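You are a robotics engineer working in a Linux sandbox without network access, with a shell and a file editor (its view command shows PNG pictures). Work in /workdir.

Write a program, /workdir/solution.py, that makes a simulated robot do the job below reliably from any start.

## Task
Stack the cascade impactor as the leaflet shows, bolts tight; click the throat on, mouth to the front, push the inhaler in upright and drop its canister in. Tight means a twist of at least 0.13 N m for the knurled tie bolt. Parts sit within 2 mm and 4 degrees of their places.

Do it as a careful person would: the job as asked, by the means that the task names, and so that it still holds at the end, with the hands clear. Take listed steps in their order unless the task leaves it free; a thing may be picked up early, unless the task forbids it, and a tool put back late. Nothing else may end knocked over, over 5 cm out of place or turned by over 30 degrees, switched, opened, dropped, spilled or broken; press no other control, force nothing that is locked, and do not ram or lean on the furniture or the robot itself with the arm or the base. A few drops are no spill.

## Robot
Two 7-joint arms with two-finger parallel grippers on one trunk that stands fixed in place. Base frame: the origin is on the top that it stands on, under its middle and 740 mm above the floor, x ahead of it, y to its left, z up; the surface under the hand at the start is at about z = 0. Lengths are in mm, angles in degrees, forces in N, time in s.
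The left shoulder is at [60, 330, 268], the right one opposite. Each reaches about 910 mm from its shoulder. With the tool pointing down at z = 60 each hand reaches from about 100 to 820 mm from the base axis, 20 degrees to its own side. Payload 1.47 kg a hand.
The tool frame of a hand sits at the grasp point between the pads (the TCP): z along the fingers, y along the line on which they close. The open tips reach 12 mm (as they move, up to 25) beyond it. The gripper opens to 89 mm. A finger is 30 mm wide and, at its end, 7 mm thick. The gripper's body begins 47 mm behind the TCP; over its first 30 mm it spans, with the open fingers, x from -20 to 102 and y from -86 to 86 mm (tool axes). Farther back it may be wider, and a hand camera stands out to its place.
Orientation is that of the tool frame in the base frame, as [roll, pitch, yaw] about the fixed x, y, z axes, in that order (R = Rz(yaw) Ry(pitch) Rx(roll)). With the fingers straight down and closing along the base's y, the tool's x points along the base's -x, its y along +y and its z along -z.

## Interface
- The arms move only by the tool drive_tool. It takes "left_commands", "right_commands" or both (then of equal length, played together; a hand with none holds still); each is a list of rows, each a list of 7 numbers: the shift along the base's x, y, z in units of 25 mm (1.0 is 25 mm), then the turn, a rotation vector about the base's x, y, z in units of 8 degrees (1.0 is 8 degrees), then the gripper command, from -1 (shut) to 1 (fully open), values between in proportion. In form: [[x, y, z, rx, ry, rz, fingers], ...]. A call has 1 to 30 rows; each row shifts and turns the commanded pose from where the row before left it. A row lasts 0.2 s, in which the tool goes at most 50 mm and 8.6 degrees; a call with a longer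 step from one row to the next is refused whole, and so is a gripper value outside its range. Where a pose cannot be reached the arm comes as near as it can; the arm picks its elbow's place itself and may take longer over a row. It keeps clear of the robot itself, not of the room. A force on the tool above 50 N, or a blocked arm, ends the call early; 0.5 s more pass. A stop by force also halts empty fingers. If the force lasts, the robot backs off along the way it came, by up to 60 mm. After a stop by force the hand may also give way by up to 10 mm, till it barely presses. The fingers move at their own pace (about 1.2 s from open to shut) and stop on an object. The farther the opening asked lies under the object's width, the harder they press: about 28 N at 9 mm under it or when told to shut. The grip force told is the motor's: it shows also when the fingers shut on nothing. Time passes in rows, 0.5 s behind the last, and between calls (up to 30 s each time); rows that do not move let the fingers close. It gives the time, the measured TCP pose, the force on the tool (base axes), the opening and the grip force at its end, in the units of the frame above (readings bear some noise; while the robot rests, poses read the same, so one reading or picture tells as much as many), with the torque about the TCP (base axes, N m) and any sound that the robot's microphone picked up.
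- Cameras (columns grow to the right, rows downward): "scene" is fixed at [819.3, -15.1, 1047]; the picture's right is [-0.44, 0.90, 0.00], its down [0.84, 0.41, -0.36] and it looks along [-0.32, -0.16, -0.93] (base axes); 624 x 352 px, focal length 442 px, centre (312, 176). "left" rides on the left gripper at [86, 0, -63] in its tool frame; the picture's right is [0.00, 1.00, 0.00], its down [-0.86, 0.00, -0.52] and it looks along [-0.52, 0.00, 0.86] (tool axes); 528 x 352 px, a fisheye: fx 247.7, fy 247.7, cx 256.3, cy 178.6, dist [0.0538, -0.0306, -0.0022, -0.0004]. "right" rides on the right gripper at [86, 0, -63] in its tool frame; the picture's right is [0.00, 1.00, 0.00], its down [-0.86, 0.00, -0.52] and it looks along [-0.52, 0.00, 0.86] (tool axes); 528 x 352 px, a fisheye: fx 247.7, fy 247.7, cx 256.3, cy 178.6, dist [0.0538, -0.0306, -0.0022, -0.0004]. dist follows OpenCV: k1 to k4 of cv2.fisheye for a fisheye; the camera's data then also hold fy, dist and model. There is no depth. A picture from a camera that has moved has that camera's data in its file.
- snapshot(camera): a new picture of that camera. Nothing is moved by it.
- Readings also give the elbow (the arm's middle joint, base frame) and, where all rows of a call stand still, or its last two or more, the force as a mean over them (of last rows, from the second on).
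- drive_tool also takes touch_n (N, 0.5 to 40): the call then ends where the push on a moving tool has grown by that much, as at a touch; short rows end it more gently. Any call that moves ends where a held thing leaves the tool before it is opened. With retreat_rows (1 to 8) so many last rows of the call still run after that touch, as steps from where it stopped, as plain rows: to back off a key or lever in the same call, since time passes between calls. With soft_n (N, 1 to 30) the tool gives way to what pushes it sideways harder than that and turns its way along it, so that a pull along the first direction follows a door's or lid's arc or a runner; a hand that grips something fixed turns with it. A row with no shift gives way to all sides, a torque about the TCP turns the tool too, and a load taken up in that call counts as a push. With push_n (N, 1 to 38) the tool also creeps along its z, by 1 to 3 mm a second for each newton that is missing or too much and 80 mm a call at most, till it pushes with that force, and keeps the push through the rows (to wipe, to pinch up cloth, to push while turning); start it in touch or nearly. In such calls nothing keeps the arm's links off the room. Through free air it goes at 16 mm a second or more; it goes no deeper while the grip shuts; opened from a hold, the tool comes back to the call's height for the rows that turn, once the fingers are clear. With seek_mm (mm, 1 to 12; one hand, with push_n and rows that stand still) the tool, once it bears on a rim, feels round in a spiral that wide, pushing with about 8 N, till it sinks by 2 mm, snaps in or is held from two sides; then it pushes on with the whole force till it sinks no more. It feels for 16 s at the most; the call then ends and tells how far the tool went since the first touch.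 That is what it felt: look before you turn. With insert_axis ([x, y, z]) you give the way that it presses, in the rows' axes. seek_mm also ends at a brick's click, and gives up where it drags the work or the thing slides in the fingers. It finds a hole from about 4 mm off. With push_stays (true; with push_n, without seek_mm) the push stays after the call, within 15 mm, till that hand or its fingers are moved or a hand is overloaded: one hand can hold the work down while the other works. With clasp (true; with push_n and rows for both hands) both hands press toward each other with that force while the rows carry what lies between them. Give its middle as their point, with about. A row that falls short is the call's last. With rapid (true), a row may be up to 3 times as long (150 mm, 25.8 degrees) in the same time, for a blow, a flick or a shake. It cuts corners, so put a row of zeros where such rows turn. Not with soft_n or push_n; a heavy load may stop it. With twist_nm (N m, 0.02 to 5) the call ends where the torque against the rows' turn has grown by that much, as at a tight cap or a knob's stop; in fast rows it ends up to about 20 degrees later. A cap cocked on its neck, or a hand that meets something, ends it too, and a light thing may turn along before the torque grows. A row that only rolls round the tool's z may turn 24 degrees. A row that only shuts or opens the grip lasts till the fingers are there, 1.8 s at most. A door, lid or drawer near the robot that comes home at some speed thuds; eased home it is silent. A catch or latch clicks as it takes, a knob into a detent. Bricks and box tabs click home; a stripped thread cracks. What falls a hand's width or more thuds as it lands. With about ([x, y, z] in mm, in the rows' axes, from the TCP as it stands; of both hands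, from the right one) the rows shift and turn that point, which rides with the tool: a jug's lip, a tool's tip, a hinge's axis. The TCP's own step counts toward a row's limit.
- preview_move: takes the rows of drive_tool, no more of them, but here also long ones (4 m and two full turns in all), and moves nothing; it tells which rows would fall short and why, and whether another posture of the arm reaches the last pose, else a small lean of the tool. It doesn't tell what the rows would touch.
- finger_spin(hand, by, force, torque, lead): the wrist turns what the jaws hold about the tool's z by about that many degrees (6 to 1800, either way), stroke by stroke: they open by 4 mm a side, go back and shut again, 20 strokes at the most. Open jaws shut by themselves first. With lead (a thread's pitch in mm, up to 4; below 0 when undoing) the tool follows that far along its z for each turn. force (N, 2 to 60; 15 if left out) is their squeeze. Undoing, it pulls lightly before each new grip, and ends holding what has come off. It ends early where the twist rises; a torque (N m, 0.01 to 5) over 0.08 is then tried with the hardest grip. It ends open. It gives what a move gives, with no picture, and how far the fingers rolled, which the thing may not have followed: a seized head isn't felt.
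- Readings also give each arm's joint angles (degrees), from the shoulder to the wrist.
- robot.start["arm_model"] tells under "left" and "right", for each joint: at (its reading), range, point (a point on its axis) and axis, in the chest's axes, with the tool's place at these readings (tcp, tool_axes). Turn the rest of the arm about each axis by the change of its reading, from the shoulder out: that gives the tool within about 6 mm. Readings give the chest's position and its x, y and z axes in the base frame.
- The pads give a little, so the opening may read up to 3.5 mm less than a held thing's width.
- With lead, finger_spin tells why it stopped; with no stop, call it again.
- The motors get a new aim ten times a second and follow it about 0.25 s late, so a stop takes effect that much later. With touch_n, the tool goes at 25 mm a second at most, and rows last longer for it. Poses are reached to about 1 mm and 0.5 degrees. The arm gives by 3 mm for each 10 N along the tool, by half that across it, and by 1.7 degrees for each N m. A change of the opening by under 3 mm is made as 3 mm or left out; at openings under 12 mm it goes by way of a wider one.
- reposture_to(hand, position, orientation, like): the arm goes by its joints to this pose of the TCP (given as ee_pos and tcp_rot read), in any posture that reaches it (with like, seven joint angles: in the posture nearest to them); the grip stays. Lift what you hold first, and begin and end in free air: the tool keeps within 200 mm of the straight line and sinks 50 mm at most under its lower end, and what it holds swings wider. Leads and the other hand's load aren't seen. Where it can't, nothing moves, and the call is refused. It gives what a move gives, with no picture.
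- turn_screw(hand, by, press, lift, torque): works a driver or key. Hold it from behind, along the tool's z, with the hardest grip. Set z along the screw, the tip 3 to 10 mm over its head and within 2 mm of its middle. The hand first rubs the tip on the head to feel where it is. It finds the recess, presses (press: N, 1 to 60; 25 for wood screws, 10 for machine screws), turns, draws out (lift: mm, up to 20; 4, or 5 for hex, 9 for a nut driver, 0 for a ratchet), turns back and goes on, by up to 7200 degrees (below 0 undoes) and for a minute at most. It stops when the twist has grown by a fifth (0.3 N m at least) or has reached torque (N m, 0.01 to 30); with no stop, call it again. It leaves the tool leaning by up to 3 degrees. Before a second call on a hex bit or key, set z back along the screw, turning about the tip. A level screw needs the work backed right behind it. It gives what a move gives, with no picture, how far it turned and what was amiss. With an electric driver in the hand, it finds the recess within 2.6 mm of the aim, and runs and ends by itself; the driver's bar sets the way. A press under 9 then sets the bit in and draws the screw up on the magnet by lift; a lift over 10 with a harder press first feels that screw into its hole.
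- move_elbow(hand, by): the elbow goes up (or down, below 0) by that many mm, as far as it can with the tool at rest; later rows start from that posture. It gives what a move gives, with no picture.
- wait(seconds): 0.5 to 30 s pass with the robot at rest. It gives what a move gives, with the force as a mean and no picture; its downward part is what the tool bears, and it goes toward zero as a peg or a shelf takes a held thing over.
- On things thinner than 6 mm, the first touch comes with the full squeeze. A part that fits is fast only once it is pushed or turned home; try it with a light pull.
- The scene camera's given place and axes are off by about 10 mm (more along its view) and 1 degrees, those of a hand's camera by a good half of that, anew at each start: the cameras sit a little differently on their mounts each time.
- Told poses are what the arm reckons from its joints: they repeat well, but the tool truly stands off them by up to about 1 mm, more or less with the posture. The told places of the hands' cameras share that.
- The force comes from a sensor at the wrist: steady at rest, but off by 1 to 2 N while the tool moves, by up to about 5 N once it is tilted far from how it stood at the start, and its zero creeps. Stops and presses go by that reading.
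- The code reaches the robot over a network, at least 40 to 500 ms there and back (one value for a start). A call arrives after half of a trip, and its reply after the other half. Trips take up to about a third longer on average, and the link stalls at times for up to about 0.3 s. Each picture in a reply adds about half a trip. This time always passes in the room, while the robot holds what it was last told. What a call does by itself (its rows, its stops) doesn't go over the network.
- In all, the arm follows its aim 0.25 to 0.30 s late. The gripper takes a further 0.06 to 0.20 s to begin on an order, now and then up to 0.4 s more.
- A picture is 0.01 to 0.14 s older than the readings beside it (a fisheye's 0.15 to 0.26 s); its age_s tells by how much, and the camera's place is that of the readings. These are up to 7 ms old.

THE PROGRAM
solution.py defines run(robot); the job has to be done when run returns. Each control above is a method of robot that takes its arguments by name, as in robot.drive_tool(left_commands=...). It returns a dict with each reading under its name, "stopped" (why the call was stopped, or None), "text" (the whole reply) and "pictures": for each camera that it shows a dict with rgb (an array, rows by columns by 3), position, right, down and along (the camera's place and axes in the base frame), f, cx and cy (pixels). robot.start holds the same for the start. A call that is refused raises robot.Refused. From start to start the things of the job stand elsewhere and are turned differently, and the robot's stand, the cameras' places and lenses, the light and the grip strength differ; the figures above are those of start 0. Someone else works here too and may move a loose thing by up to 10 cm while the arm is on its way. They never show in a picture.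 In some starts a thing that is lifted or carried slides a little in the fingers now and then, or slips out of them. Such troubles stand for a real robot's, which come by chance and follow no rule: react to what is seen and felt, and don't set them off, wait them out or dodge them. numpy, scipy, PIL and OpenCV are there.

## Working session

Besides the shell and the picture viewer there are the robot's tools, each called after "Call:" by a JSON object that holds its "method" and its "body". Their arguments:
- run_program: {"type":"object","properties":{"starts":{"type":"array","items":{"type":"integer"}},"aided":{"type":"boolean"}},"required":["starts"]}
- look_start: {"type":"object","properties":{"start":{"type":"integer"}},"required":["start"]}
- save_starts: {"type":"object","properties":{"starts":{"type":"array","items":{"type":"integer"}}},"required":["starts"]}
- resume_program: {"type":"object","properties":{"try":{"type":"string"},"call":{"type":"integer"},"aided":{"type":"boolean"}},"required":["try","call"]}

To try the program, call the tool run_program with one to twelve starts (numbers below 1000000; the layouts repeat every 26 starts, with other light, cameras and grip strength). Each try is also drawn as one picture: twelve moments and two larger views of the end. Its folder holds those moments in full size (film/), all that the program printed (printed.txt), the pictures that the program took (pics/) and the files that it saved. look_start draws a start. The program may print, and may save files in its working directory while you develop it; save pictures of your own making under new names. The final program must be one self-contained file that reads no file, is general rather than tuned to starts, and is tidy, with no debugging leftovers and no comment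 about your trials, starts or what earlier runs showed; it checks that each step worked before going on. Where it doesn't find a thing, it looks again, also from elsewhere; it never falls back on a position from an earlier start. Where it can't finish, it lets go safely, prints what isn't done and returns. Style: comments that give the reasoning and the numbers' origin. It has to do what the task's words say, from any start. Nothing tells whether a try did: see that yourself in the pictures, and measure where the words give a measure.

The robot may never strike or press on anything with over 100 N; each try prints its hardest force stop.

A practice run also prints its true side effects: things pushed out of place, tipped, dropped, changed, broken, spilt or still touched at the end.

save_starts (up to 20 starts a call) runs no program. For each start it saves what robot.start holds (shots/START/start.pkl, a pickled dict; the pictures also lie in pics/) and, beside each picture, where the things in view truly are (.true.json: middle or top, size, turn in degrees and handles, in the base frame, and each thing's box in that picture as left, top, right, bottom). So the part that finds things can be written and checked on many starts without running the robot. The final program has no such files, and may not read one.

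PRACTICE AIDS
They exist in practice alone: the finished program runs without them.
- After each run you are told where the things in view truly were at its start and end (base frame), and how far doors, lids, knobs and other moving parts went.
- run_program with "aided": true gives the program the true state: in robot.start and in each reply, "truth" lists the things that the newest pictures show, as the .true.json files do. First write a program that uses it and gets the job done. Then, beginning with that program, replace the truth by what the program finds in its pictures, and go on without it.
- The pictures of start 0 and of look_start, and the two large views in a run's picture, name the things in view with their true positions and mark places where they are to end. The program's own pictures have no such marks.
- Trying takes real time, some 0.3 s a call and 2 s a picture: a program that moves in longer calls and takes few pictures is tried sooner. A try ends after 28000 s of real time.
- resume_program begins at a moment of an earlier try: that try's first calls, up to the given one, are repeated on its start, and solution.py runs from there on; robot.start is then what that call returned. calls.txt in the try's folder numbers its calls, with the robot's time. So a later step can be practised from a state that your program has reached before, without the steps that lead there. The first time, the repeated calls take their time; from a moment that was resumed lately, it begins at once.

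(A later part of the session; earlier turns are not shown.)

```bash
cd /workdir && ls && cat build.sh && cat src/a_geometry.py src/b_shapes.py
```

```text
build.sh
core.py
dev.py
dv.py
exp1.py
fitdev.py
lib0.py
m1.py
m2.py
m3.py
m4.py
m5.py
main.py
pics
runs
shots
solution.py
src
start0
t1.py
t10.py
t11.py
t2.py
t3.py
t4.py
t5.py
t6.py
t7.py
t8.py
t9.py
v
v1.pkl
v2.pkl
v3.pkl
v5.pkl
vt.py
#!/bin/bash
# build.sh: core.py (with dev lines), solution.py (dev harness); build.sh final: the clean program
cd /workdir; cat src/[a-y]_*.py > core.py
if [ "$1" = final ]; then grep -v '#DEV' core.py > solution.py; else cat core.py dev.py > solution.py; [ -n "$1" ] && sed -i "s|^RESUME = None|RESUME = ('/workdir/runs/$1/log.pkl', $2)|" solution.py; fi; true
import colorsys
import math
from typing import NamedTuple

import cv2
import numpy as np
from scipy.fft import fft2, ifft2, next_fast_len
from scipy.spatial.transform import Rotation

UP = np.array([0.0, 0.0, 1.0])


class Trouble(Exception):
    """A step did not work, and trying again has not helped."""


class Lost(Exception):
    """The part has left the fingers."""


# ---------------------------------------------------------------------------
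# Geometry (mm and degrees, in the base frame unless said otherwise)
# ---------------------------------------------------------------------------

def turn(vector):
    """The rotation matrix of a rotation vector."""
    return Rotation.from_rotvec(np.radians(vector)).as_matrix()


def turn_between(before, after):
    """The rotation vector that takes one orientation to another."""
    return np.degrees(Rotation.from_matrix(after @ before.T).as_rotvec())


def heading(yaw):
    return np.array([math.cos(math.radians(yaw)), math.sin(math.radians(yaw)), 0.0])


def bearing(vector):
    return math.degrees(math.atan2(vector[1], vector[0]))


def wrap(angle, period=360):
    return (angle + period / 2) % period - period / 2


def length(vector):
    return float(np.linalg.norm(vector))


def apart(a, b):
    """The distance of two places as seen from above."""
    return math.hypot(a[0] - b[0], a[1] - b[1])


def at_height(place, z):
    return np.array([place[0], place[1], z], float)


def lattice(box, spacing):
    """Points spread through a box that is given by its three spans."""
    lines = [np.linspace(a, b, 1 + math.ceil(abs(b - a) / spacing)) for a, b in box]
    return np.stack(np.meshgrid(*lines), -1).reshape(-1, 3)


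class Pose:
    def __init__(self, place, axes):
        self.place, self.axes = np.array(place, float), np.array(axes, float)

    @property
    def yaw(self):
        return bearing(self.axes[:, 1]) - 90

    def point(self, own):
        """Points of this pose's own frame, in the base frame."""
        return self.place + np.asarray(own, float) @ self.axes.T

    def own(self, point):
        return (point - self.place) @ self.axes

    def shifted(self, way):
        return Pose(self.place + way, self.axes)

    def __matmul__(self, inner):
        """A pose that is given in this one's frame, in the base frame."""
        return Pose(self.point(inner.place), self.axes @ inner.axes)

    @property
    def inverse(self):
        return Pose(self.own(np.zeros(3)), self.axes.T)

    def put(self, pose):
        self.place, self.axes = pose.place.copy(), pose.axes.copy()


# ---------------------------------------------------------------------------
# The gripper
# ---------------------------------------------------------------------------

FULL_OPENING = 88.8


def attitude(yaw, lean=0.0):
    """The tool's orientation. At yaw 0 the fingers close along y and the camera rides on the
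    -x side. A lean tips the wrist away from the camera's side, about the closing line."""
    return turn(yaw * UP) @ turn([0, lean, 0]) @ np.diag([-1.0, 1.0, -1.0])


def tip_reach(opening):
    """How far the fingertips stand beyond the TCP: the fingers swing on an arc (measured)."""
    return float(np.interp(opening, [0, 10, 20, 28, 36, 54, 70, 89],
                           [24.4, 25.0, 25.2, 25.1, 24.4, 22.1, 18.7, 12.3]))


def finger_boxes(opening):
    """The blade, rib, knuckle and link of each finger, as spans along the tool's axes."""
    tip, inner = tip_reach(opening), opening / 2
    boxes = []
    for side in (-1, 1):
        boxes += [((-15, 15), (side * inner, side * (inner + 8)), (tip - 40, tip + 1)),
                  ((-9, 9), (side * inner, side * (inner + 16)), (tip - 40, tip - 8)),
                  ((-17, 17), (side * inner, side * (inner + 22)), (-50, tip - 31)),
                  ((-17, 17), (side * inner, side * 75), (-50, tip - 52))]
    return boxes


def underside(opening):
    """Points on those faces of the hand that come down on things, in the tool's frame."""
    boxes = finger_boxes(opening) + [((-20, 102), (-86, 86), (-47, -47)),  # the body
                                     ((-55, 115), (-86, 86), (-77, -77))]  # wrist and camera
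    return np.vstack([lattice((xs, ys, (z, z)), 9) for xs, ys, (_, z) in boxes])

# ---------------------------------------------------------------------------
# Shapes: the edges that a camera sees of a thing, and the solids that hide edges
# ---------------------------------------------------------------------------

class Shape:
    """In the thing's own frame: z up from its foot, x to its front."""

    def __init__(self, edges=(), walls=(), rods=(), blocks=()):
        self.edges = np.reshape(edges, (-1, 6))    # a point on an edge, and the edge's direction
        self.walls = np.reshape(walls, (-1, 4))    # y, z0, z1, r: outlines of upright cylinders
        self.rods = np.reshape(rods, (-1, 5))      # y, z0, z1, r0, r1: solid frustums
        self.blocks = np.reshape(blocks, (-1, 6))  # x0, x1, y0, y1, z0, z1: solid boxes

    def __add__(self, other):
        return Shape(*(np.vstack([mine, vars(other)[key]]) for key, mine in vars(self).items()))

    def moved(self, y=0.0, z=0.0):
        return Shape(self.edges + [0, y, z, 0, 0, 0], self.walls + [y, z, z, 0],
                     self.rods + [y, z, z, 0, 0], self.blocks + [0, 0, y, y, z, z])

    def on_both_sides(self, y):
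        return self.moved(y) + self.moved(-y)

    def hides(self, points, eye):
        """Which points have one of the solids between them and the eye."""
        rays = eye - points
        rays /= np.linalg.norm(rays, axis=1, keepdims=True)
        steps = np.r_[0.4, 1:12, 12:150:2.5]
        x, y, z = (points[:, None] + rays[:, None] * steps[:, None]).T
        inside = np.zeros(x.shape, bool)
        skin = 0.25  # an edge is not hidden by the solid that it lies on
        for middle, z0, z1, r0, r1 in self.rods:
            radius = r0 + (r1 - r0) * (z - z0) / (z1 - z0) - skin
            inside |= (z > z0) & (z < z1 - skin) & (x * x + (y - middle) ** 2 < radius ** 2)
        for x0, x1, y0, y1, z0, z1 in self.blocks:
            inside |= ((x > x0 + skin) & (x < x1 - skin) & (y > y0 + skin) & (y < y1 - skin)
                       & (z > z0) & (z < z1 - skin))
        return inside.any(axis=0)

    @property
    def top(self):
        return max([*self.rods[:, 2], *self.blocks[:, 5]])

    def gaps(self, points):
        """For each solid, how near it the points pass as they come straight down."""
        x, y, z = points.T
        gaps = [np.where(z < z1 + 3, np.hypot(x, y - middle) - max(r0, r1), np.inf).min()
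                for middle, _, z1, r0, r1 in self.rods]
        gaps += [np.where(z < z1 + 3, np.max([x0 - x, x - x1, y0 - y, y - y1], 0), np.inf).min()
                 for x0, x1, y0, y1, _, z1 in self.blocks]
        return np.array(gaps)

    def seen_from(self, eye):
        """The edges that are in plain sight from there."""
        edges = [self.edges]
        for y, z0, z1, r in self.walls:
            way = eye - [0, y, 0]
            spread = math.degrees(math.acos(min(1.0, r / apart(way, (0, 0)))))
            for side in (-spread, spread):
                foot = [0, y, 0] + r * heading(bearing(way) + side)
                edges.append(line(foot + z0 * UP, foot + z1 * UP).edges)
        edges = np.vstack(edges)
        return edges[~self.hides(edges[:, :3], eye)]


def line(start, end, spacing=3.0):
    start, way = np.array(start, float), np.subtract(end, start)
    shares = np.linspace(0.1, 0.9, max(3, round(length(way) / spacing)))
    return Shape([[*(start + share * way), *(way / length(way))] for share in shares])


def outline(corners, spacing=3.0):
    return sum((line(a, b, spacing) for a, b in zip(corners, corners[1:] + corners[:1])), Shape())


def ring(r, z):
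    angles = np.linspace(0, 360, max(16, round(1.8 * r)), endpoint=False)
    return Shape([[*(r * heading(a) + z * UP), *heading(a + 90)] for a in angles])


def rod(r, z0, z1, top_r=None):
    return Shape(rods=[0, z0, z1, r, top_r or r])


def post(r, z0, z1):
    """A rod whose sides show against what lies behind it."""
    return rod(r, z0, z1) + Shape(walls=[0, z0, z1, r])


def rectangle(x0, x1, half, z, spacing=3.0):
    return outline([(x0, -half, z), (x1, -half, z), (x1, half, z), (x0, half, z)], spacing)


def block(x0, x1, half, z0, z1):
    return Shape(blocks=[x0, x1, -half, half, z0, z1])


def cuboid(x0, x1, half, z0, z1):
    uprights = (line((x, y, z0), (x, y, z1)) for x in (x0, x1) for y in (-half, half))
    return sum(uprights, block(x0, x1, half, z0, z1) + rectangle(x0, x1, half, z0)
               + rectangle(x0, x1, half, z1))


def slab(depth, width, top, spacing):
    """A dark plate lying on the table."""
    sides = (-depth / 2, depth / 2, width / 2)
    return block(*sides, -1, top) + rectangle(*sides, top, spacing) + rectangle(*sides, 0, spacing)


# The sizes below were measured on the parts, in calibrated close views and with the gripper.
BOARD_TOP = 8.0
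POST_Y = 43.0      # the two posts of the base, and the cone's ears over them
FIRST_LEVEL = 20.0  # the ring on the base, where the stack begins
STAGE_RISE = 18.0  # what each stage adds to the stack

BOARD = slab(248, 253, BOARD_TOP, 10)  # one is 248 mm wide, the other 258
BASE = (slab(90, 130, 14, 5) + rectangle(30.3, 42.8, 25.5, 14)  # the plate and its yellow label
        + ring(27.2, 19.6) + rod(27, 0, FIRST_LEVEL)
        + (ring(8, 52) + post(8, 14, 52)).on_both_sides(POST_Y))
FILTER = ring(16.9, 11.2) + ring(18, 0) + rod(18, 0, 11)
CUP = ring(18.2, 12) + ring(18, 0) + rod(18, 0, 12)
STAGE = (ring(27.1, 3.3) + ring(27.1, 17.8) + rod(27, 0, 18)  # the coloured band
         + ring(22.8, 18) + ring(22.8, 21.3) + rod(22.8, 0, 21.3))  # the spigot
EARS = sum((line((x, y * 26, z), (x, y * 50, z)) for x in (-11.5, 11.5) for y in (-1, 1)
            for z in (6, 14)), block(-11.5, 11.5, 54.6, 6, 14))
CONE = (ring(27.2, 0) + ring(27.2, 14) + rod(27, 0, 14) + rod(27, 13.7, 22.5, 15)
        + ring(15, 22.5) + post(15, 22.5, 36.4) + ring(15, 36.4) + ring(11.2, 36.4)  # the neck
        + EARS + line((-7, 0, 14), (7, 0, 14)).on_both_sides(54.6))
BOLT_HEAD = ring(10.6, 120.2) + ring(10.6, 106) + post(10.6, 106, 120.2)
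BOLT = BOLT_HEAD + post(2.7, 0, 100)
SLEEVE = ring(7.3, 57) + post(7.3, 0, 57)  # what a bolt stands in on its board
SLEEVED_BOLT = BOLT + SLEEVE
THROAT = cuboid(-14.2, 17.7, 15, 17, 51.3) + cuboid(17.7, 35.4, 16, 23.2, 49) + rod(11, 0, 17)
MOUTHPIECE = sum((line((-30.4, y, z), (-11, y, z)) for y in (-10.1, 10.1) for z in (6, 19.2)),
                 block(-30.4, 0, 10.1, 6, 19.2)
                 + outline([(-30.4, -10.1, 6), (-30.4, 10.1, 6), (-30.4, 10.1, 19.2),
                            (-30.4, -10.1, 19.2)]))
INHALER = ring(14.4, 0) + post(14.4, 0, 56.1) + ring(14.4, 56.1) + ring(12.6, 56.1) + MOUTHPIECE
CANISTER = (ring(9.4, 0) + rod(9.4, 0, 12) + post(11.6, 12, 54.3) + ring(11.6, 54.3)
            + ring(11.6, 33.4) + ring(11.6, 41.5))  # the label's blue band
TRUNK = rod(56, 0, 40) + rod(45, 0, 130) + rod(22, 0, 900)  # the robot's own


class Thing(Pose):
    """A shape at a pose."""

    def __init__(self, shape, place, yaw=0.0):
        super().__init__(place, turn(yaw * UP))
        self.shape = shape

    def edges_for(self, view, screens=()):
        """The points and directions of the edges that this view should show."""
        edges = self.shape.seen_from(self.own(view.eye))
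        points, directions = self.point(edges[:, :3]), edges[:, 3:] @ self.axes.T
        shown = view.shows(points)
        for screen in screens:
            shown[shown] = ~screen.shape.hides(screen.own(points[shown]), screen.own(view.eye))
        return points[shown], directions[shown]
```

```bash
cd /workdir && cat src/c_view.py src/d_find.py
```

```text
# ---------------------------------------------------------------------------
# Pictures, and fitting shapes to them
# ---------------------------------------------------------------------------

class View:
    """A picture with its camera. The views of a hand share that hand's mount correction:
    a shift and a turn in the camera's own axes."""

    def __init__(self, picture, mount=None):
        self.rgb = picture["rgb"].astype(np.float32)
        self.tone = np.sqrt(self.rgb + 4)  # evens out the grain between dark and bright
        smooth = cv2.blur(self.tone, (1, 3))
        self.grain = np.median(np.linalg.norm(np.diff(smooth, axis=1), axis=2))
        self.told_eye = np.array(picture["position"], float)
        self.told_axes = np.array([picture[key] for key in ("right", "down", "along")], float)
        self.focal = np.array([picture["f"], picture.get("fy", picture["f"])])
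        self.centre = np.array([picture["cx"], picture["cy"]])
        self.dist = picture.get("dist")
        self.mount = np.zeros(6) if mount is None else mount
        self.clear = np.zeros(self.rgb.shape[:2], np.uint8)
        self.clear[4:-4, 4:-4] = 1

    @property
    def eye(self):
        return self.told_eye + self.mount[:3] @ self.told_axes

    @property
    def axes(self):
        return turn(self.mount[3:]).T @ self.told_axes

    def lens(self, rays):
        """Pixels of rays that are given in the camera's axes."""
        if self.dist is None:
            scale = 1 / np.maximum(rays[..., 2], 1e-6)
        else:
            off = np.maximum(np.hypot(rays[..., 0], rays[..., 1]), 1e-9)
            angle = np.minimum(np.arctan2(off, rays[..., 2]), 1.5)
            scale = angle * np.polyval([*self.dist[::-1], 1], angle * angle) / off
        return self.centre + self.focal * rays[..., :2] * scale[..., None]

    def pixels(self, points):
        return self.lens((points - self.eye) @ self.axes.T)

    def mask_gripper(self, tool, opening):
        """Leaves out the lens's dark rim and what the fingers cover."""
        rows, columns = np.indices(self.clear.shape)
        self.clear[np.hypot(columns - self.centre[0], rows - self.centre[1]) > 250] = 0
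        for box in finger_boxes(opening):
            pixels = self.pixels(tool.point(lattice(box, 15)))
            cv2.fillConvexPoly(self.clear, cv2.convexHull(np.int32(pixels)), 0)

    def sample(self, image, pixels, method=cv2.INTER_LINEAR):
        grid = np.float32(pixels if pixels.ndim == 3 else pixels[None])
        if not grid.size:
            return np.zeros(pixels.shape[:-1] + image.shape[2:], image.dtype)
        values = cv2.remap(image, grid, None, method)
        return values if pixels.ndim == 3 else values[0]

    def shows(self, points):
        return self.sample(self.clear, self.pixels(points), cv2.INTER_NEAREST) > 0

    def colours(self, points):
        """The colours at those of the points that are in the picture."""
        return self.sample(self.rgb, self.pixels(points[self.shows(points)]))

    def edge_offsets(self, pixels, normals, reach):
        """How far along each normal the likeliest edge lies, in pixels; NaN where none does."""
        steps = np.arange(-reach - 1.5, reach + 1.6, 0.25)
        across = pixels[:, None] + normals[:, None] * steps[:, None]
        along = (normals[:, ::-1] * [-1, 1])[:, None]
        profile = sum(self.sample(self.tone, across + k * along, cv2.INTER_CUBIC)
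                      for k in (-1, 0, 1)) / 3
        slope = np.linalg.norm(profile[:, 4:] - profile[:, :-4], axis=2)
        before, here, after, steps = slope[:, :-2], slope[:, 1:-1], slope[:, 2:], steps[3:-3]
        peak = (here >= before) & (here > after) & (here > 0.1 + 2.5 * self.grain)
        merit = peak * np.sqrt(here) * np.exp(-(steps / reach) ** 2)
        best = np.arange(len(pixels)), merit.argmax(axis=1)
        bend = np.minimum(before[best] - 2 * here[best] + after[best], -1e-6)
        offsets = steps[best[1]] + 0.125 * (before[best] - after[best]) / bend
        return np.where(merit[best] > 0, offsets, np.nan)

    def misses(self, thing, reach, screens=()):
        """For each shown edge point of a thing: the point, how far the picture's edge lies from
        it in pixels, and by how many pixels it would go that way per mm of motion."""
        points, directions = thing.edges_for(self, screens)
        pixels = self.pixels(points)
        motion = np.stack([self.pixels(points + 0.1 * axis) - pixels for axis in np.eye(3)], 2) * 10
        along = np.einsum("npk,nk->np", motion, directions)
        normals = along[:, ::-1] * [-1, 1] / (np.linalg.norm(along, axis=1, keepdims=True) + 1e-9)
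        return (points, self.edge_offsets(pixels, normals, reach),
                np.einsum("npk,np->nk", motion, normals))


# Freedoms of a fit: rows of a shift (mm) and a turn (degrees) about the thing's place.
SLIDE = np.eye(6)[[0, 1]]
SLIDE_AND_TURN = np.eye(6)[[0, 1, 5]]
MOUNT_DOUBT = np.array([6, 6, 6, 0.6, 0.6, 0.6])  # how far a hand's camera sits off its told place


def fit(views, loose, reaches=(4, 3, 2, 1.5), screens=(), mount=None):
    """Moves things till their edges lie on the pictures' edges. loose pairs each thing with its
    freedoms; a mount, if given, is corrected along with them. Each round looks for edges within
    the next reach (pixels) and solves with weights that let stray edges count for little."""
    starts = np.cumsum([6] + [len(freedoms) for _, freedoms in loose])
    for reach in reaches:
        rows, wanted = [], []
        if mount is not None:  # what the pictures leave open stays as the robot tells it
            rows, wanted = [np.eye(6, starts[-1]) * reach / MOUNT_DOUBT[:, None]], [-mount * reach / MOUNT_DOUBT]
        for view in views:
            for (thing, freedoms), start in zip(loose, starts):
                points, offsets, pull = view.misses(thing, reach, screens)
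                row = np.zeros((len(points), starts[-1]))
                twist = np.radians(np.cross(points - thing.place, pull))
                row[:, start:start + len(freedoms)] = np.hstack([pull, twist]) @ freedoms.T
                if mount is not None:
                    row[:, :3] = -pull @ view.axes.T
                    row[:, 3:6] = -np.radians(np.cross(points - view.eye, pull)) @ view.axes.T
                rows.append(row[np.isfinite(offsets)])
                wanted.append(offsets[np.isfinite(offsets)])
        rows, wanted, step = np.vstack(rows), np.concatenate(wanted), np.zeros(starts[-1])
        for _ in range(12):
            weighted = rows.T / (1 + ((wanted - rows @ step) / (0.25 * reach)) ** 2)
            step = np.linalg.solve(weighted @ rows + 0.1 * np.eye(len(step)), weighted @ wanted)
        if mount is not None:
            mount += step[:6]
        for (thing, freedoms), start in zip(loose, starts):
            motion = step[start:start + len(freedoms)] @ freedoms
            thing.place = thing.place + motion[:3]
            thing.axes = turn(motion[3:]) @ thing.axes


def agreement(views, thing, screens=()):
    """The share of a thing's edges that the pictures bear out to within a pixel."""
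    offsets = np.concatenate([view.misses(thing, 1.5, screens)[1] for view in views])
    return np.sum(np.abs(offsets) < 1) / max(len(offsets), 12)


# ---------------------------------------------------------------------------
# Finding things
# ---------------------------------------------------------------------------

class Map:
    """A square of the table as seen from above; rows run along y, columns along x."""

    def __init__(self, middle, size, cell):
        self.cell = cell
        span = np.arange(-size / 2, size / 2, cell)
        self.xy = np.stack(np.meshgrid(middle[0] + span, middle[1] + span), -1)

    def paint(self, view, image, z):
        """A picture laid onto the level plane at z, and where it shows that plane."""
        pixels = view.pixels(np.dstack([self.xy, np.full(self.xy.shape[:2], z)]))
        return view.sample(image, pixels), np.float32(view.sample(view.clear, pixels) > 0)

    def stencil(self, radius):
        span = np.arange(-(radius // self.cell), radius // self.cell + 1) * self.cell
        return np.meshgrid(span, span)

    def peak(self, scores):
        cell = np.unravel_index(scores.argmax(), scores.shape)
        return float(scores[cell]), self.xy[cell]

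    def near(self, place, radius):
        return np.linalg.norm(self.xy - place[:2], axis=2) < radius


def mean_under(image, stencil):
    return cv2.filter2D(image, -1, np.float32(stencil / np.abs(stencil).sum()),
                        borderType=cv2.BORDER_CONSTANT)


def find_plate(views, shape, middle, radius, others=()):
    """A board or the base, roughly: a dark rectangle of its size on the lighter table, the base
    with its yellow label. Returns the thing and its score, which would be 1 if flawless."""
    table = Map(middle, 2 * radius + 400, 4)
    pale = yellow = seen = 0
    for view in views:
        rgb, shown = table.paint(view, view.rgb, BOARD_TOP)
        red, green, blue = cv2.split(rgb + 8)
        dimness = np.log(np.percentile(view.rgb[..., 1], 85) / green)
        pale += np.clip((0.7 - dimness) / 0.25, -1, 1) * shown  # a board is a third as bright
        yellowness = np.minimum(red / 1.15, green) / blue * (red > green)
        yellow += np.clip(2 * (yellowness - 1.6), 0, 1) * shown
        seen += shown
    pale, yellow = pale / np.maximum(seen, 1), yellow / np.maximum(seen, 1)

    allowed = table.near(middle, radius)
    for other in others:
        allowed &= ~table.near(other.place, 170)
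    _, depth, _, width, _, _ = shape.blocks[0]
    band = 14  # the strips on either side of the outline that are compared
    x, y = table.stencil(math.hypot(depth, width) + band)
    found = []
    for yaw in np.arange(-180, 180, 6) if shape is BASE else np.arange(-45, 45, 3):
        cos, sin, _ = heading(yaw)
        ahead, aside = x * cos + y * sin, np.abs(y * cos - x * sin)
        outside = np.maximum(np.abs(ahead) - depth, aside - width)
        scores = mean_under(pale, np.sign(outside) * (np.abs(outside) < band))
        if shape is BASE:
            label = (np.abs(ahead - 36.5) < 6) & (aside < 25)
            scores = 0.7 * scores + 0.5 * mean_under(yellow, label)
        found.append((*table.peak(np.where(allowed, scores, -1)), yaw))
    score, xy, yaw = max(found, key=lambda candidate: candidate[0])
    return Thing(shape, at_height(xy, 0), yaw), score


def edge_field(views, table, z):
    """How the edges run on the level plane at z, as a complex number of twice their normal's
    angle: near 1 in size where all the views show the same clear edge."""
    field = seen = 0
    for view in views:
        tone, shown = table.paint(view, view.tone, z)
        tone = cv2.GaussianBlur(tone, (0, 0), 1.0)
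        slope = np.gradient(tone, axis=1) + 1j * np.gradient(tone, axis=0)
        shown = cv2.erode(shown, np.ones((5, 5)))
        field += shown * np.sum(slope ** 2, axis=2) / (np.sum(np.abs(slope) ** 2, axis=2) + 0.08)
        seen += shown
    return field / np.maximum(seen, min(2, len(views)))


def sightings(views, shape, period, middle, radius, floor, count):
    """The likeliest poses of an upright thing, by those level edges that show from most sides.
    It looks the same after each turn by period; 0 stands for a round thing."""
    table = Map(middle, next_fast_len(int(2 * radius) + 80), 1)
    edges = shape.edges[shape.edges[:, 5] == 0]
    hidden = [shape.hides(edges[:, :3], 130 * heading(a) + 320 * UP) for a in range(0, 360, 45)]
    edges = edges[np.mean(hidden, axis=0) < 0.3]
    fields = {z: fft2(np.complex64(edge_field(views, table, floor + z)))
              for z in np.unique(edges[:, 2].round())}
    yaws, scores = np.arange(0, period or 1, 6), []
    for yaw in yaws:
        product = 0
        for z, field in fields.items():
            level = edges[edges[:, 2].round() == z]
            columns, rows, _ = np.int32(np.round(level[:, :3] @ turn(yaw * UP).T)).T
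            along = (level[:, 3] + 1j * level[:, 4]) * np.exp(1j * math.radians(yaw))
            stencil = np.zeros_like(field)
            np.add.at(stencil, (rows, columns), -along ** 2 / len(edges))
            product += field * fft2(stencil).conj()
        scores.append(ifft2(product).real)
    scores = np.array(scores)
    best, yaws = np.where(table.near(middle, radius), scores.max(0), -1), yaws[scores.argmax(0)]
    for _ in range(count):
        score, xy = table.peak(best)
        best[table.near(xy, 12)] = -1
        yield Thing(shape, at_height(xy, floor), yaws[table.near(xy, 0.5)][0]), score


def colours_on(views, thing, patch):
    """The colours of the pictures at those points of a patch that the thing doesn't hide."""
    points = patch.edges[:, :3]
    return np.vstack([view.colours(thing.point(points[~thing.shape.hides(points, thing.own(view.eye))]))
                      for view in views])


def colour_name(rgb):
    """The name of a colour that is given as a multiple of the boards' grey, which takes the
    light's brightness and cast out of it. The hues are those of the parts."""
    hue, saturation, value = colorsys.rgb_to_hsv(*rgb)
    if saturation < 0.33 or value < 0.5:
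        return "black" if value < 0.8 else "grey" if value < 1.5 else "pale"
    hues = {"red": 4, "orange": 20, "yellow": 45, "green": 125, "teal": 195, "blue": 226,
            "purple": 285}
    return min(hues, key=lambda name: abs(wrap(hues[name] - 360 * hue)))
```

```bash
cd /workdir && cat src/e_arm.py src/f_parts.py src/g_bench.py
```

```text
# ---------------------------------------------------------------------------
# An arm
# ---------------------------------------------------------------------------

class Arm:
    """The readings, the camera and the moves of one arm."""

    def __init__(self, robot, side):
        self.robot, self.side, self.reply = robot, side, robot.start
        self.sign = 1 if side == "left" else -1
        self.shoulder = np.array(robot.start["chest position"]) + [60, 330 * self.sign, 0]
        self.asked = FULL_OPENING
        self.mount = np.zeros(6)
        self.held = None  # the part in the fingers
        self.grip = None  # its pose in the tool's frame

    def reading(self, name):
        return np.array(self.reply[f"{self.side}_{name}"], float)

    @property
    def tool(self):
        axes = Rotation.from_euler("xyz", self.reading("tcp_rot"), degrees=True).as_matrix()
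        return Pose(self.reading("ee_pos"), axes)

    @property
    def opening(self):
        return float(self.reading("opening"))

    def outward_yaw(self, place):
        """The yaw with the camera on the far side; the wrist rolls as far either way from it."""
        return bearing(place - self.shoulder) + 180

    def roll(self, pose):
        return wrap(pose.yaw - self.outward_yaw(pose.place))

    def roll_now(self):
        """Like roll, but beyond half a turn too: the last joint tells which way it has gone."""
        joint = self.sign * self.reading("joint angles")[6]
        return joint + wrap(self.roll(self.tool) - joint)

    def spare_reach(self, pose):
        """The wrist's joint lies 247 mm behind the TCP and 76 mm aside, and the elbow is straight
        when it is 649 mm from the shoulder (from the arm's model)."""
        way = pose.point([0, 0, -246.8]) - self.shoulder
        along = way @ pose.axes[:, 2]
        return 649 - math.hypot(along, math.sqrt(way @ way - along ** 2) - 76)

    def look(self):
        view = View(self.robot.snapshot(camera=self.side)["pictures"][self.side], self.mount)
        view.mask_gripper(self.tool, self.opening)
        view.tool = self.tool  #DEV
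        return view

    def drive(self, steps, **options):
        """Plays rows of a shift and a turn each. Returns why they were stopped, if they were."""
        fingers = 2 * self.asked / FULL_OPENING - 1
        rows = [[*map(float, step / [25, 25, 25, 8, 8, 8]), fingers] for step in np.array(steps)]
        for first in range(0, len(rows), 30):
            commands = {f"{self.side}_commands": rows[first:first + 30]}
            self.reply = self.robot.drive_tool(**commands, **options)
            if self.reply["stopped"]:
                break
        if self.reply["stopped"] or self.reply.get("heard"): trace("   stop", self.reply["stopped"], self.reply.get("heard"), self.opening)  #DEV
        if self.held:
            self.held.put(self.tool @ self.grip)
            if self.opening < self.held.kind.width - 4:
                self.held = None
                raise Lost
        return self.reply["stopped"]

    def stand(self, rows=1, **options):
        return self.drive(np.zeros((rows, 6)), **options)

    def set_opening(self, opening):
        self.asked = opening
        self.stand()

    def shift(self, way, pace=30.0, **options):
        count = max(1, math.ceil(length(way) / pace))
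        return self.drive([[*np.divide(way, count), 0, 0, 0]] * count, **options)

    def move(self, goal, pace=40.0, **options):
        """Goes along a straight line, pace mm a row, rolling the way that the wrist has room."""
        tool = self.tool
        start_yaw = self.outward_yaw(tool.place) + self.roll_now()
        swing = self.outward_yaw(goal.place) + self.roll(goal) - start_yaw
        upright = turn(-start_yaw * UP) @ tool.axes
        tilt = turn_between(upright, turn(-goal.yaw * UP) @ goal.axes)
        way = goal.place - tool.place
        count = max(1, math.ceil(max(length(way) / pace, math.hypot(swing, length(tilt)) / 8.2)))
        axes = [turn((start_yaw + share * swing) * UP) @ turn(share * tilt) @ upright
                for share in np.linspace(0, 1, count + 1)]
        return self.drive([[*way / count, *turn_between(*pair)] for pair in zip(axes, axes[1:])],
                          **options)

    def go(self, goal, within=4.0, pace=40.0):
        """Moves through free air, and makes sure of having arrived."""
        for _ in range(3):
            stopped = self.move(goal, pace)
            if stopped:
                raise Trouble(f"the {self.side} arm was stopped: {stopped}")
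            miss = length(goal.place - self.tool.place)
            askew = length(turn_between(self.tool.axes, goal.axes))
            if miss < within and askew < max(within, 0.6):
                return
        if miss > within + 1.5 or askew > within + 1.5:
            raise Trouble(f"the {self.side} arm does not reach {goal.place.round()}")

    def let_go(self, room):
        self.held = None
        self.set_opening(min(self.opening + room, FULL_OPENING))

    def park(self):
        """Out of the other arm's way, and above the leaflet."""
        place = at_height(self.shoulder + [370, 100 * self.sign, 0], 330)
        if length(place - self.tool.place) > 20:
            roll = np.clip(self.roll_now(), -110, 110)
            self.travel(Pose(place, attitude(self.outward_yaw(place) + roll)), 290)

    def rise(self, z, pace=30.0):
        if self.tool.place[2] < z - 2:
            self.shift((z - self.tool.place[2]) * UP, pace)

    def travel(self, goal, z):
        """Up to a height, across, and down to the goal."""
        self.rise(z)
        self.go(Pose(at_height(goal.place, max(z, goal.place[2])), goal.axes))
        if goal.place[2] < z - 2:
            self.go(goal)


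# ---------------------------------------------------------------------------
# The parts
# ---------------------------------------------------------------------------

ANY_WAY = tuple(range(0, 360, 15))


class Kind(NamedTuple):
    name: str
    shape: Shape
    colours: tuple           # pairs of a patch and the names that its colour may have
    width: float             # the opening that is read with it in the fingers
    tips: float              # how far over its foot the fingertips hold it
    period: int = 0          # it looks the same after this turn; 0 if it is round
    twists: tuple = ANY_WAY  # the tool's yaws against its own in which it can be held
    ahead: float = 0.0       # how far in front of its axis it is held


def stage_kind(colour):
    return Kind(f"{colour} stage", STAGE, ((ring(25.2, 18) + ring(27, 14), {colour}),), 53.5, 4)


DARK = {"black", "grey"}
STAGE_KINDS = [stage_kind(c) for c in ("purple", "blue", "green", "yellow", "orange", "red")]
FILTER_KIND = Kind("filter", FILTER, ((ring(10, 11.2), {"pale"}), (ring(18, 6), {"black"})), 36, 6)
CUP_KIND = Kind("cup", CUP, ((ring(10, 12), {"pale"}),), 36, 6)
CONE_KIND = Kind("cone", CONE, ((ring(13, 36.4), {"pale"}),), 54, 4, 180, (90, 270))
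BOLT_KIND = Kind("bolt", SLEEVED_BOLT, ((ring(6, 120.2), DARK),), 21.8, 107.5)
THROAT_KIND = Kind("throat", THROAT, ((rectangle(22, 31, 10, 49), {"red", "orange"}),),
                   30, 25, 360, (0, 180))
# Held with the camera over its mouthpiece, and a little forward so that the fingers stay off
# the throat.
INHALER_KIND = Kind("inhaler", INHALER, ((ring(14.4, 40) + ring(14.4, 50), {"teal", "blue"}),),
                    28.3, 8, 360, (0,), 3)
CANISTER_KIND = Kind("canister", CANISTER, ((ring(6, 54.3), {"pale"}),), 22.7, 42)


class Part(Thing):
    def __init__(self, kind):
        super().__init__(kind.shape, np.zeros(3))
        self.kind = kind
        self.found = False
        self.finder = None  # the arm that found it

    @property
    def freedoms(self):
        return SLIDE_AND_TURN if self.kind.period else SLIDE

    def grasp(self, twist, lean):
        """The tool's pose in the part's frame. A leaning finger's corner dips, so it holds higher."""
        axes = attitude(twist, lean)
        tips = [self.kind.ahead * (1 + abs(lean) / 8), 0,
                self.kind.tips + 15 * abs(math.sin(math.radians(lean)))]
        return Pose(tips - tip_reach(self.kind.width) * axes[:, 2], axes)


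class Seat:
    """Where a part belongs: a place in the frame of its host. The part comes to it along `way`,
    a vector from the seat to where it is lined up by a picture."""

    def __init__(self, host, place, way):
        self.host, self.place, self.way = host, place, np.array(way, float)
        self.spin = 0.0  # the part's yaw against the host's

    def pose(self, out=0.0):
        """The part's pose that many mm before it is home."""
        place = self.place + out * self.way / length(self.way)
        return self.host @ Pose(place, turn(self.spin * UP))


# ---------------------------------------------------------------------------
# The bench: what lies where
# ---------------------------------------------------------------------------

class Bench:
    def __init__(self, robot):
        self.robot = robot
        self.arms = [Arm(robot, "left"), Arm(robot, "right")]
        self.stages = [Part(kind) for kind in STAGE_KINDS]
        self.cups = [Part(CUP_KIND) for _ in range(5)]
        self.bolts = [Part(BOLT_KIND) for _ in range(2)]
        self.filter, self.cone, self.throat, self.inhaler, self.canister = map(
            Part, (FILTER_KIND, CONE_KIND, THROAT_KIND, INHALER_KIND, CANISTER_KIND))
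        # In the order of the search: a small outline also fits inside a larger part.
        self.loose = [*self.stages, self.cone, self.throat, self.inhaler, *self.bolts,
                      self.canister, self.filter, *self.cups]
        self.boards = []
        self.stack = None    # the base with what is stacked on it
        self.fittings = []   # the parts that sit on the stack off its axis, or turned
        self.sleeves = []    # those that are empty
        self.trunk = Thing(TRUNK, np.zeros(3))

    def things(self, without=None):
        standing = [self.stack, *self.fittings, *self.sleeves]
        return [thing for thing in standing + [part for part in self.loose if part.found]
                if thing is not without]

    def floor_at(self, place):
        on_board = any(np.abs(board.own(place)[:2]).max() < 126 for board in self.boards)
        return BOARD_TOP if on_board else 0.0

    def clear_height(self, start, end, without=None):
        """How high the fingers and their load go to pass over everything on the way: the hand
        reaches 110 mm to its sides, and the widest thing 65 mm."""
        way = np.linspace(start, end, 20)
        tops = [thing.place[2] + thing.shape.top for thing in self.things(without)
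                if min(apart(point, thing.place) for point in way) < 140]
        return max(tops + [60]) + 15

    def use(self, arm):
        for other in self.arms:
            if other is not arm:
                other.park()
        return arm

    def nearest_arm(self, place):
        return min(self.arms, key=lambda arm: apart(arm.shoulder, place))

    def look_around(self, arm, middle, z, rolls):
        """Pictures of a place from several sides, the tool leaning where it must to get there."""
        self.use(arm)
        if not arm.held:
            arm.asked = FULL_OPENING
        views = []
        for roll in sorted(rolls, reverse=bool(arm.roll_now() > 0)):
            yaw = arm.outward_yaw(middle) + roll
            pose = Pose(at_height(middle - 0.08 * z * heading(yaw), z), attitude(yaw))
            while arm.spare_reach(pose) < 40:
                pose = pose.shifted(10 * heading(arm.outward_yaw(pose.place)))
            arm.travel(pose, z if views else max(z, 240))
            views.append(arm.look())
        return views

    def survey(self):
        """Finds the boards and the base from afar; then each hand looks over one board and the
        base, which also tells how its camera truly sits; then the parts are found."""
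        self.find_plates()
        self.boards.sort(key=lambda board: -board.place[1])
        areas = []
        for arm, board in zip(self.arms, self.boards):
            views = self.look_around(arm, board.place, 265, (-110, 0, 110))
            close = self.look_around(arm, self.stack.place, 125, (-70, 70))
            self.calibrate(arm, views + close, board)
            areas.append(Area(self, arm, views, board.place, 180, [BOARD_TOP]))
        for part in self.loose:
            if not self.locate(part, areas):
                self.search(part)

    def find_plates(self):
        views, middle = [View(self.robot.start["pictures"]["scene"])], np.array([400, -50, 0])
        for _ in range(3):
            plates, scores = [], []
            for shape in (BOARD, BOARD, BASE):
                plate, score = find_plate(views, shape, middle, 450, plates)
                plates, scores = plates + [plate], scores + [score]
            trace("plates", np.array(scores))  #DEV
            if min(scores) > 0.45:
                *self.boards, self.stack = plates
                return
            for arm in self.arms:  # an arm may be in the way
                arm.park()
            views = [View(self.robot.snapshot(camera="scene")["pictures"]["scene"])]
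        raise Trouble("the boards and the base were not found")

    def calibrate(self, arm, views, board):
        """Corrects the camera's mount till the board and the base stand at one place each in all
        the views. Edges can be mistaken at first, so the best of several beginnings is kept."""
        rough = [find_plate(views, BOARD, board.place, 60)[0],
                 find_plate(views, BASE, self.stack.place, 130)[0]]
        results = []
        for offset in np.vstack([np.zeros(3), 6 * np.eye(3), -6 * np.eye(3)]):
            arm.mount[:] = [*offset, 0, 0, 0]
            plates = [Thing(plate.shape, plate.place, plate.yaw) for plate in rough]
            fit(views, [(plate, SLIDE_AND_TURN) for plate in plates], (24, 18, 13, 9, 6, 4, 2, 1.5),
                mount=arm.mount)
            results.append((sum(agreement(views, plate) for plate in plates) / 2,
                            arm.mount.copy(), plates))
        score, arm.mount[:], plates = max(results, key=lambda result: result[0])
        trace("calibrated", arm.side, arm.mount, np.array([r[0] for r in results]), plates[1].place, plates[1].yaw)  #DEV
        if score < 0.5:
            raise Trouble(f"the {arm.side} camera's pictures do not fit the board and the base")
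        board.put(plates[0])
        self.stack.put(plates[1])
        surface = board.point(lattice(((-115, 115), (-115, 115), (BOARD_TOP, BOARD_TOP)), 20))
        arm.grey = np.median(np.vstack([view.colours(surface) for view in views]), axis=0)

    def has_colours(self, arm, views, thing, kind):
        for patch, names in kind.colours:
            colours = colours_on(views, thing, patch)
            if len(colours) < 5 or colour_name(np.percentile(colours, 20, 0) / arm.grey) not in names:
                return False
        return True

    def locate(self, part, areas):
        """Takes the likeliest sighting that has the part's colours and is not another thing."""
        others = self.things(without=part)
        seen = [(score, thing, area) for area in areas for thing, score in area.sightings(part.kind)]
        for score, thing, area in sorted(seen, key=lambda sighting: -sighting[0]):
            if all(apart(thing.place, other.place) > 28 for other in others) and self.has_colours(
                    area.arm, area.views, thing, part.kind):
                part.put(thing)
                part.found, part.finder = True, area.arm
                trace("located", part.kind.name, part.place, part.yaw, score, agreement(area.views, thing))  #DEV
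                return True
        return False

    def search(self, part):
        """Looks for a part: round its last place, then over the boards and round the base."""
        part.found = False
        places = [part.place] if part.place.any() else []
        places += [thing.place for thing in (*self.boards, self.stack)]
        for z, rolls in ((250, (-75, 0, 75)), (300, (-125, -40, 40, 125))):
            for place in places:
                trace("search", part.kind.name, place)  #DEV
                arm = self.nearest_arm(place)
                views = self.look_around(arm, place, z, rolls)
                if self.locate(part, [Area(self, arm, views, place, 190, [BOARD_TOP, 0.0])]):
                    return
        raise Trouble(f"the {part.kind.name} was not found")


class Area:
    """Some views of a stretch of the table, and the upright things that they seem to show."""

    def __init__(self, bench, arm, views, middle, radius, floors):
        self.bench, self.arm, self.views = bench, arm, views
        self.middle, self.radius, self.floors = middle, radius, floors
        self.seen = {}

    def sightings(self, kind):
        if kind.shape not in self.seen:
            self.seen[kind.shape] = [sighting for floor in self.floors
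                                     for sighting in self.standing_on(floor, kind)]
        return self.seen[kind.shape]

    def standing_on(self, floor, kind):
        for thing, score in sightings(self.views, kind.shape, kind.period, self.middle,
                                      self.radius, floor, 12):
            if score > 0.5 and self.bench.floor_at(thing.place) == floor:
                fit(self.views, [(thing, SLIDE_AND_TURN if kind.period else SLIDE)], (3, 2, 1.5))
                if agreement(self.views, thing) > 0.5:
                    yield thing, score
```

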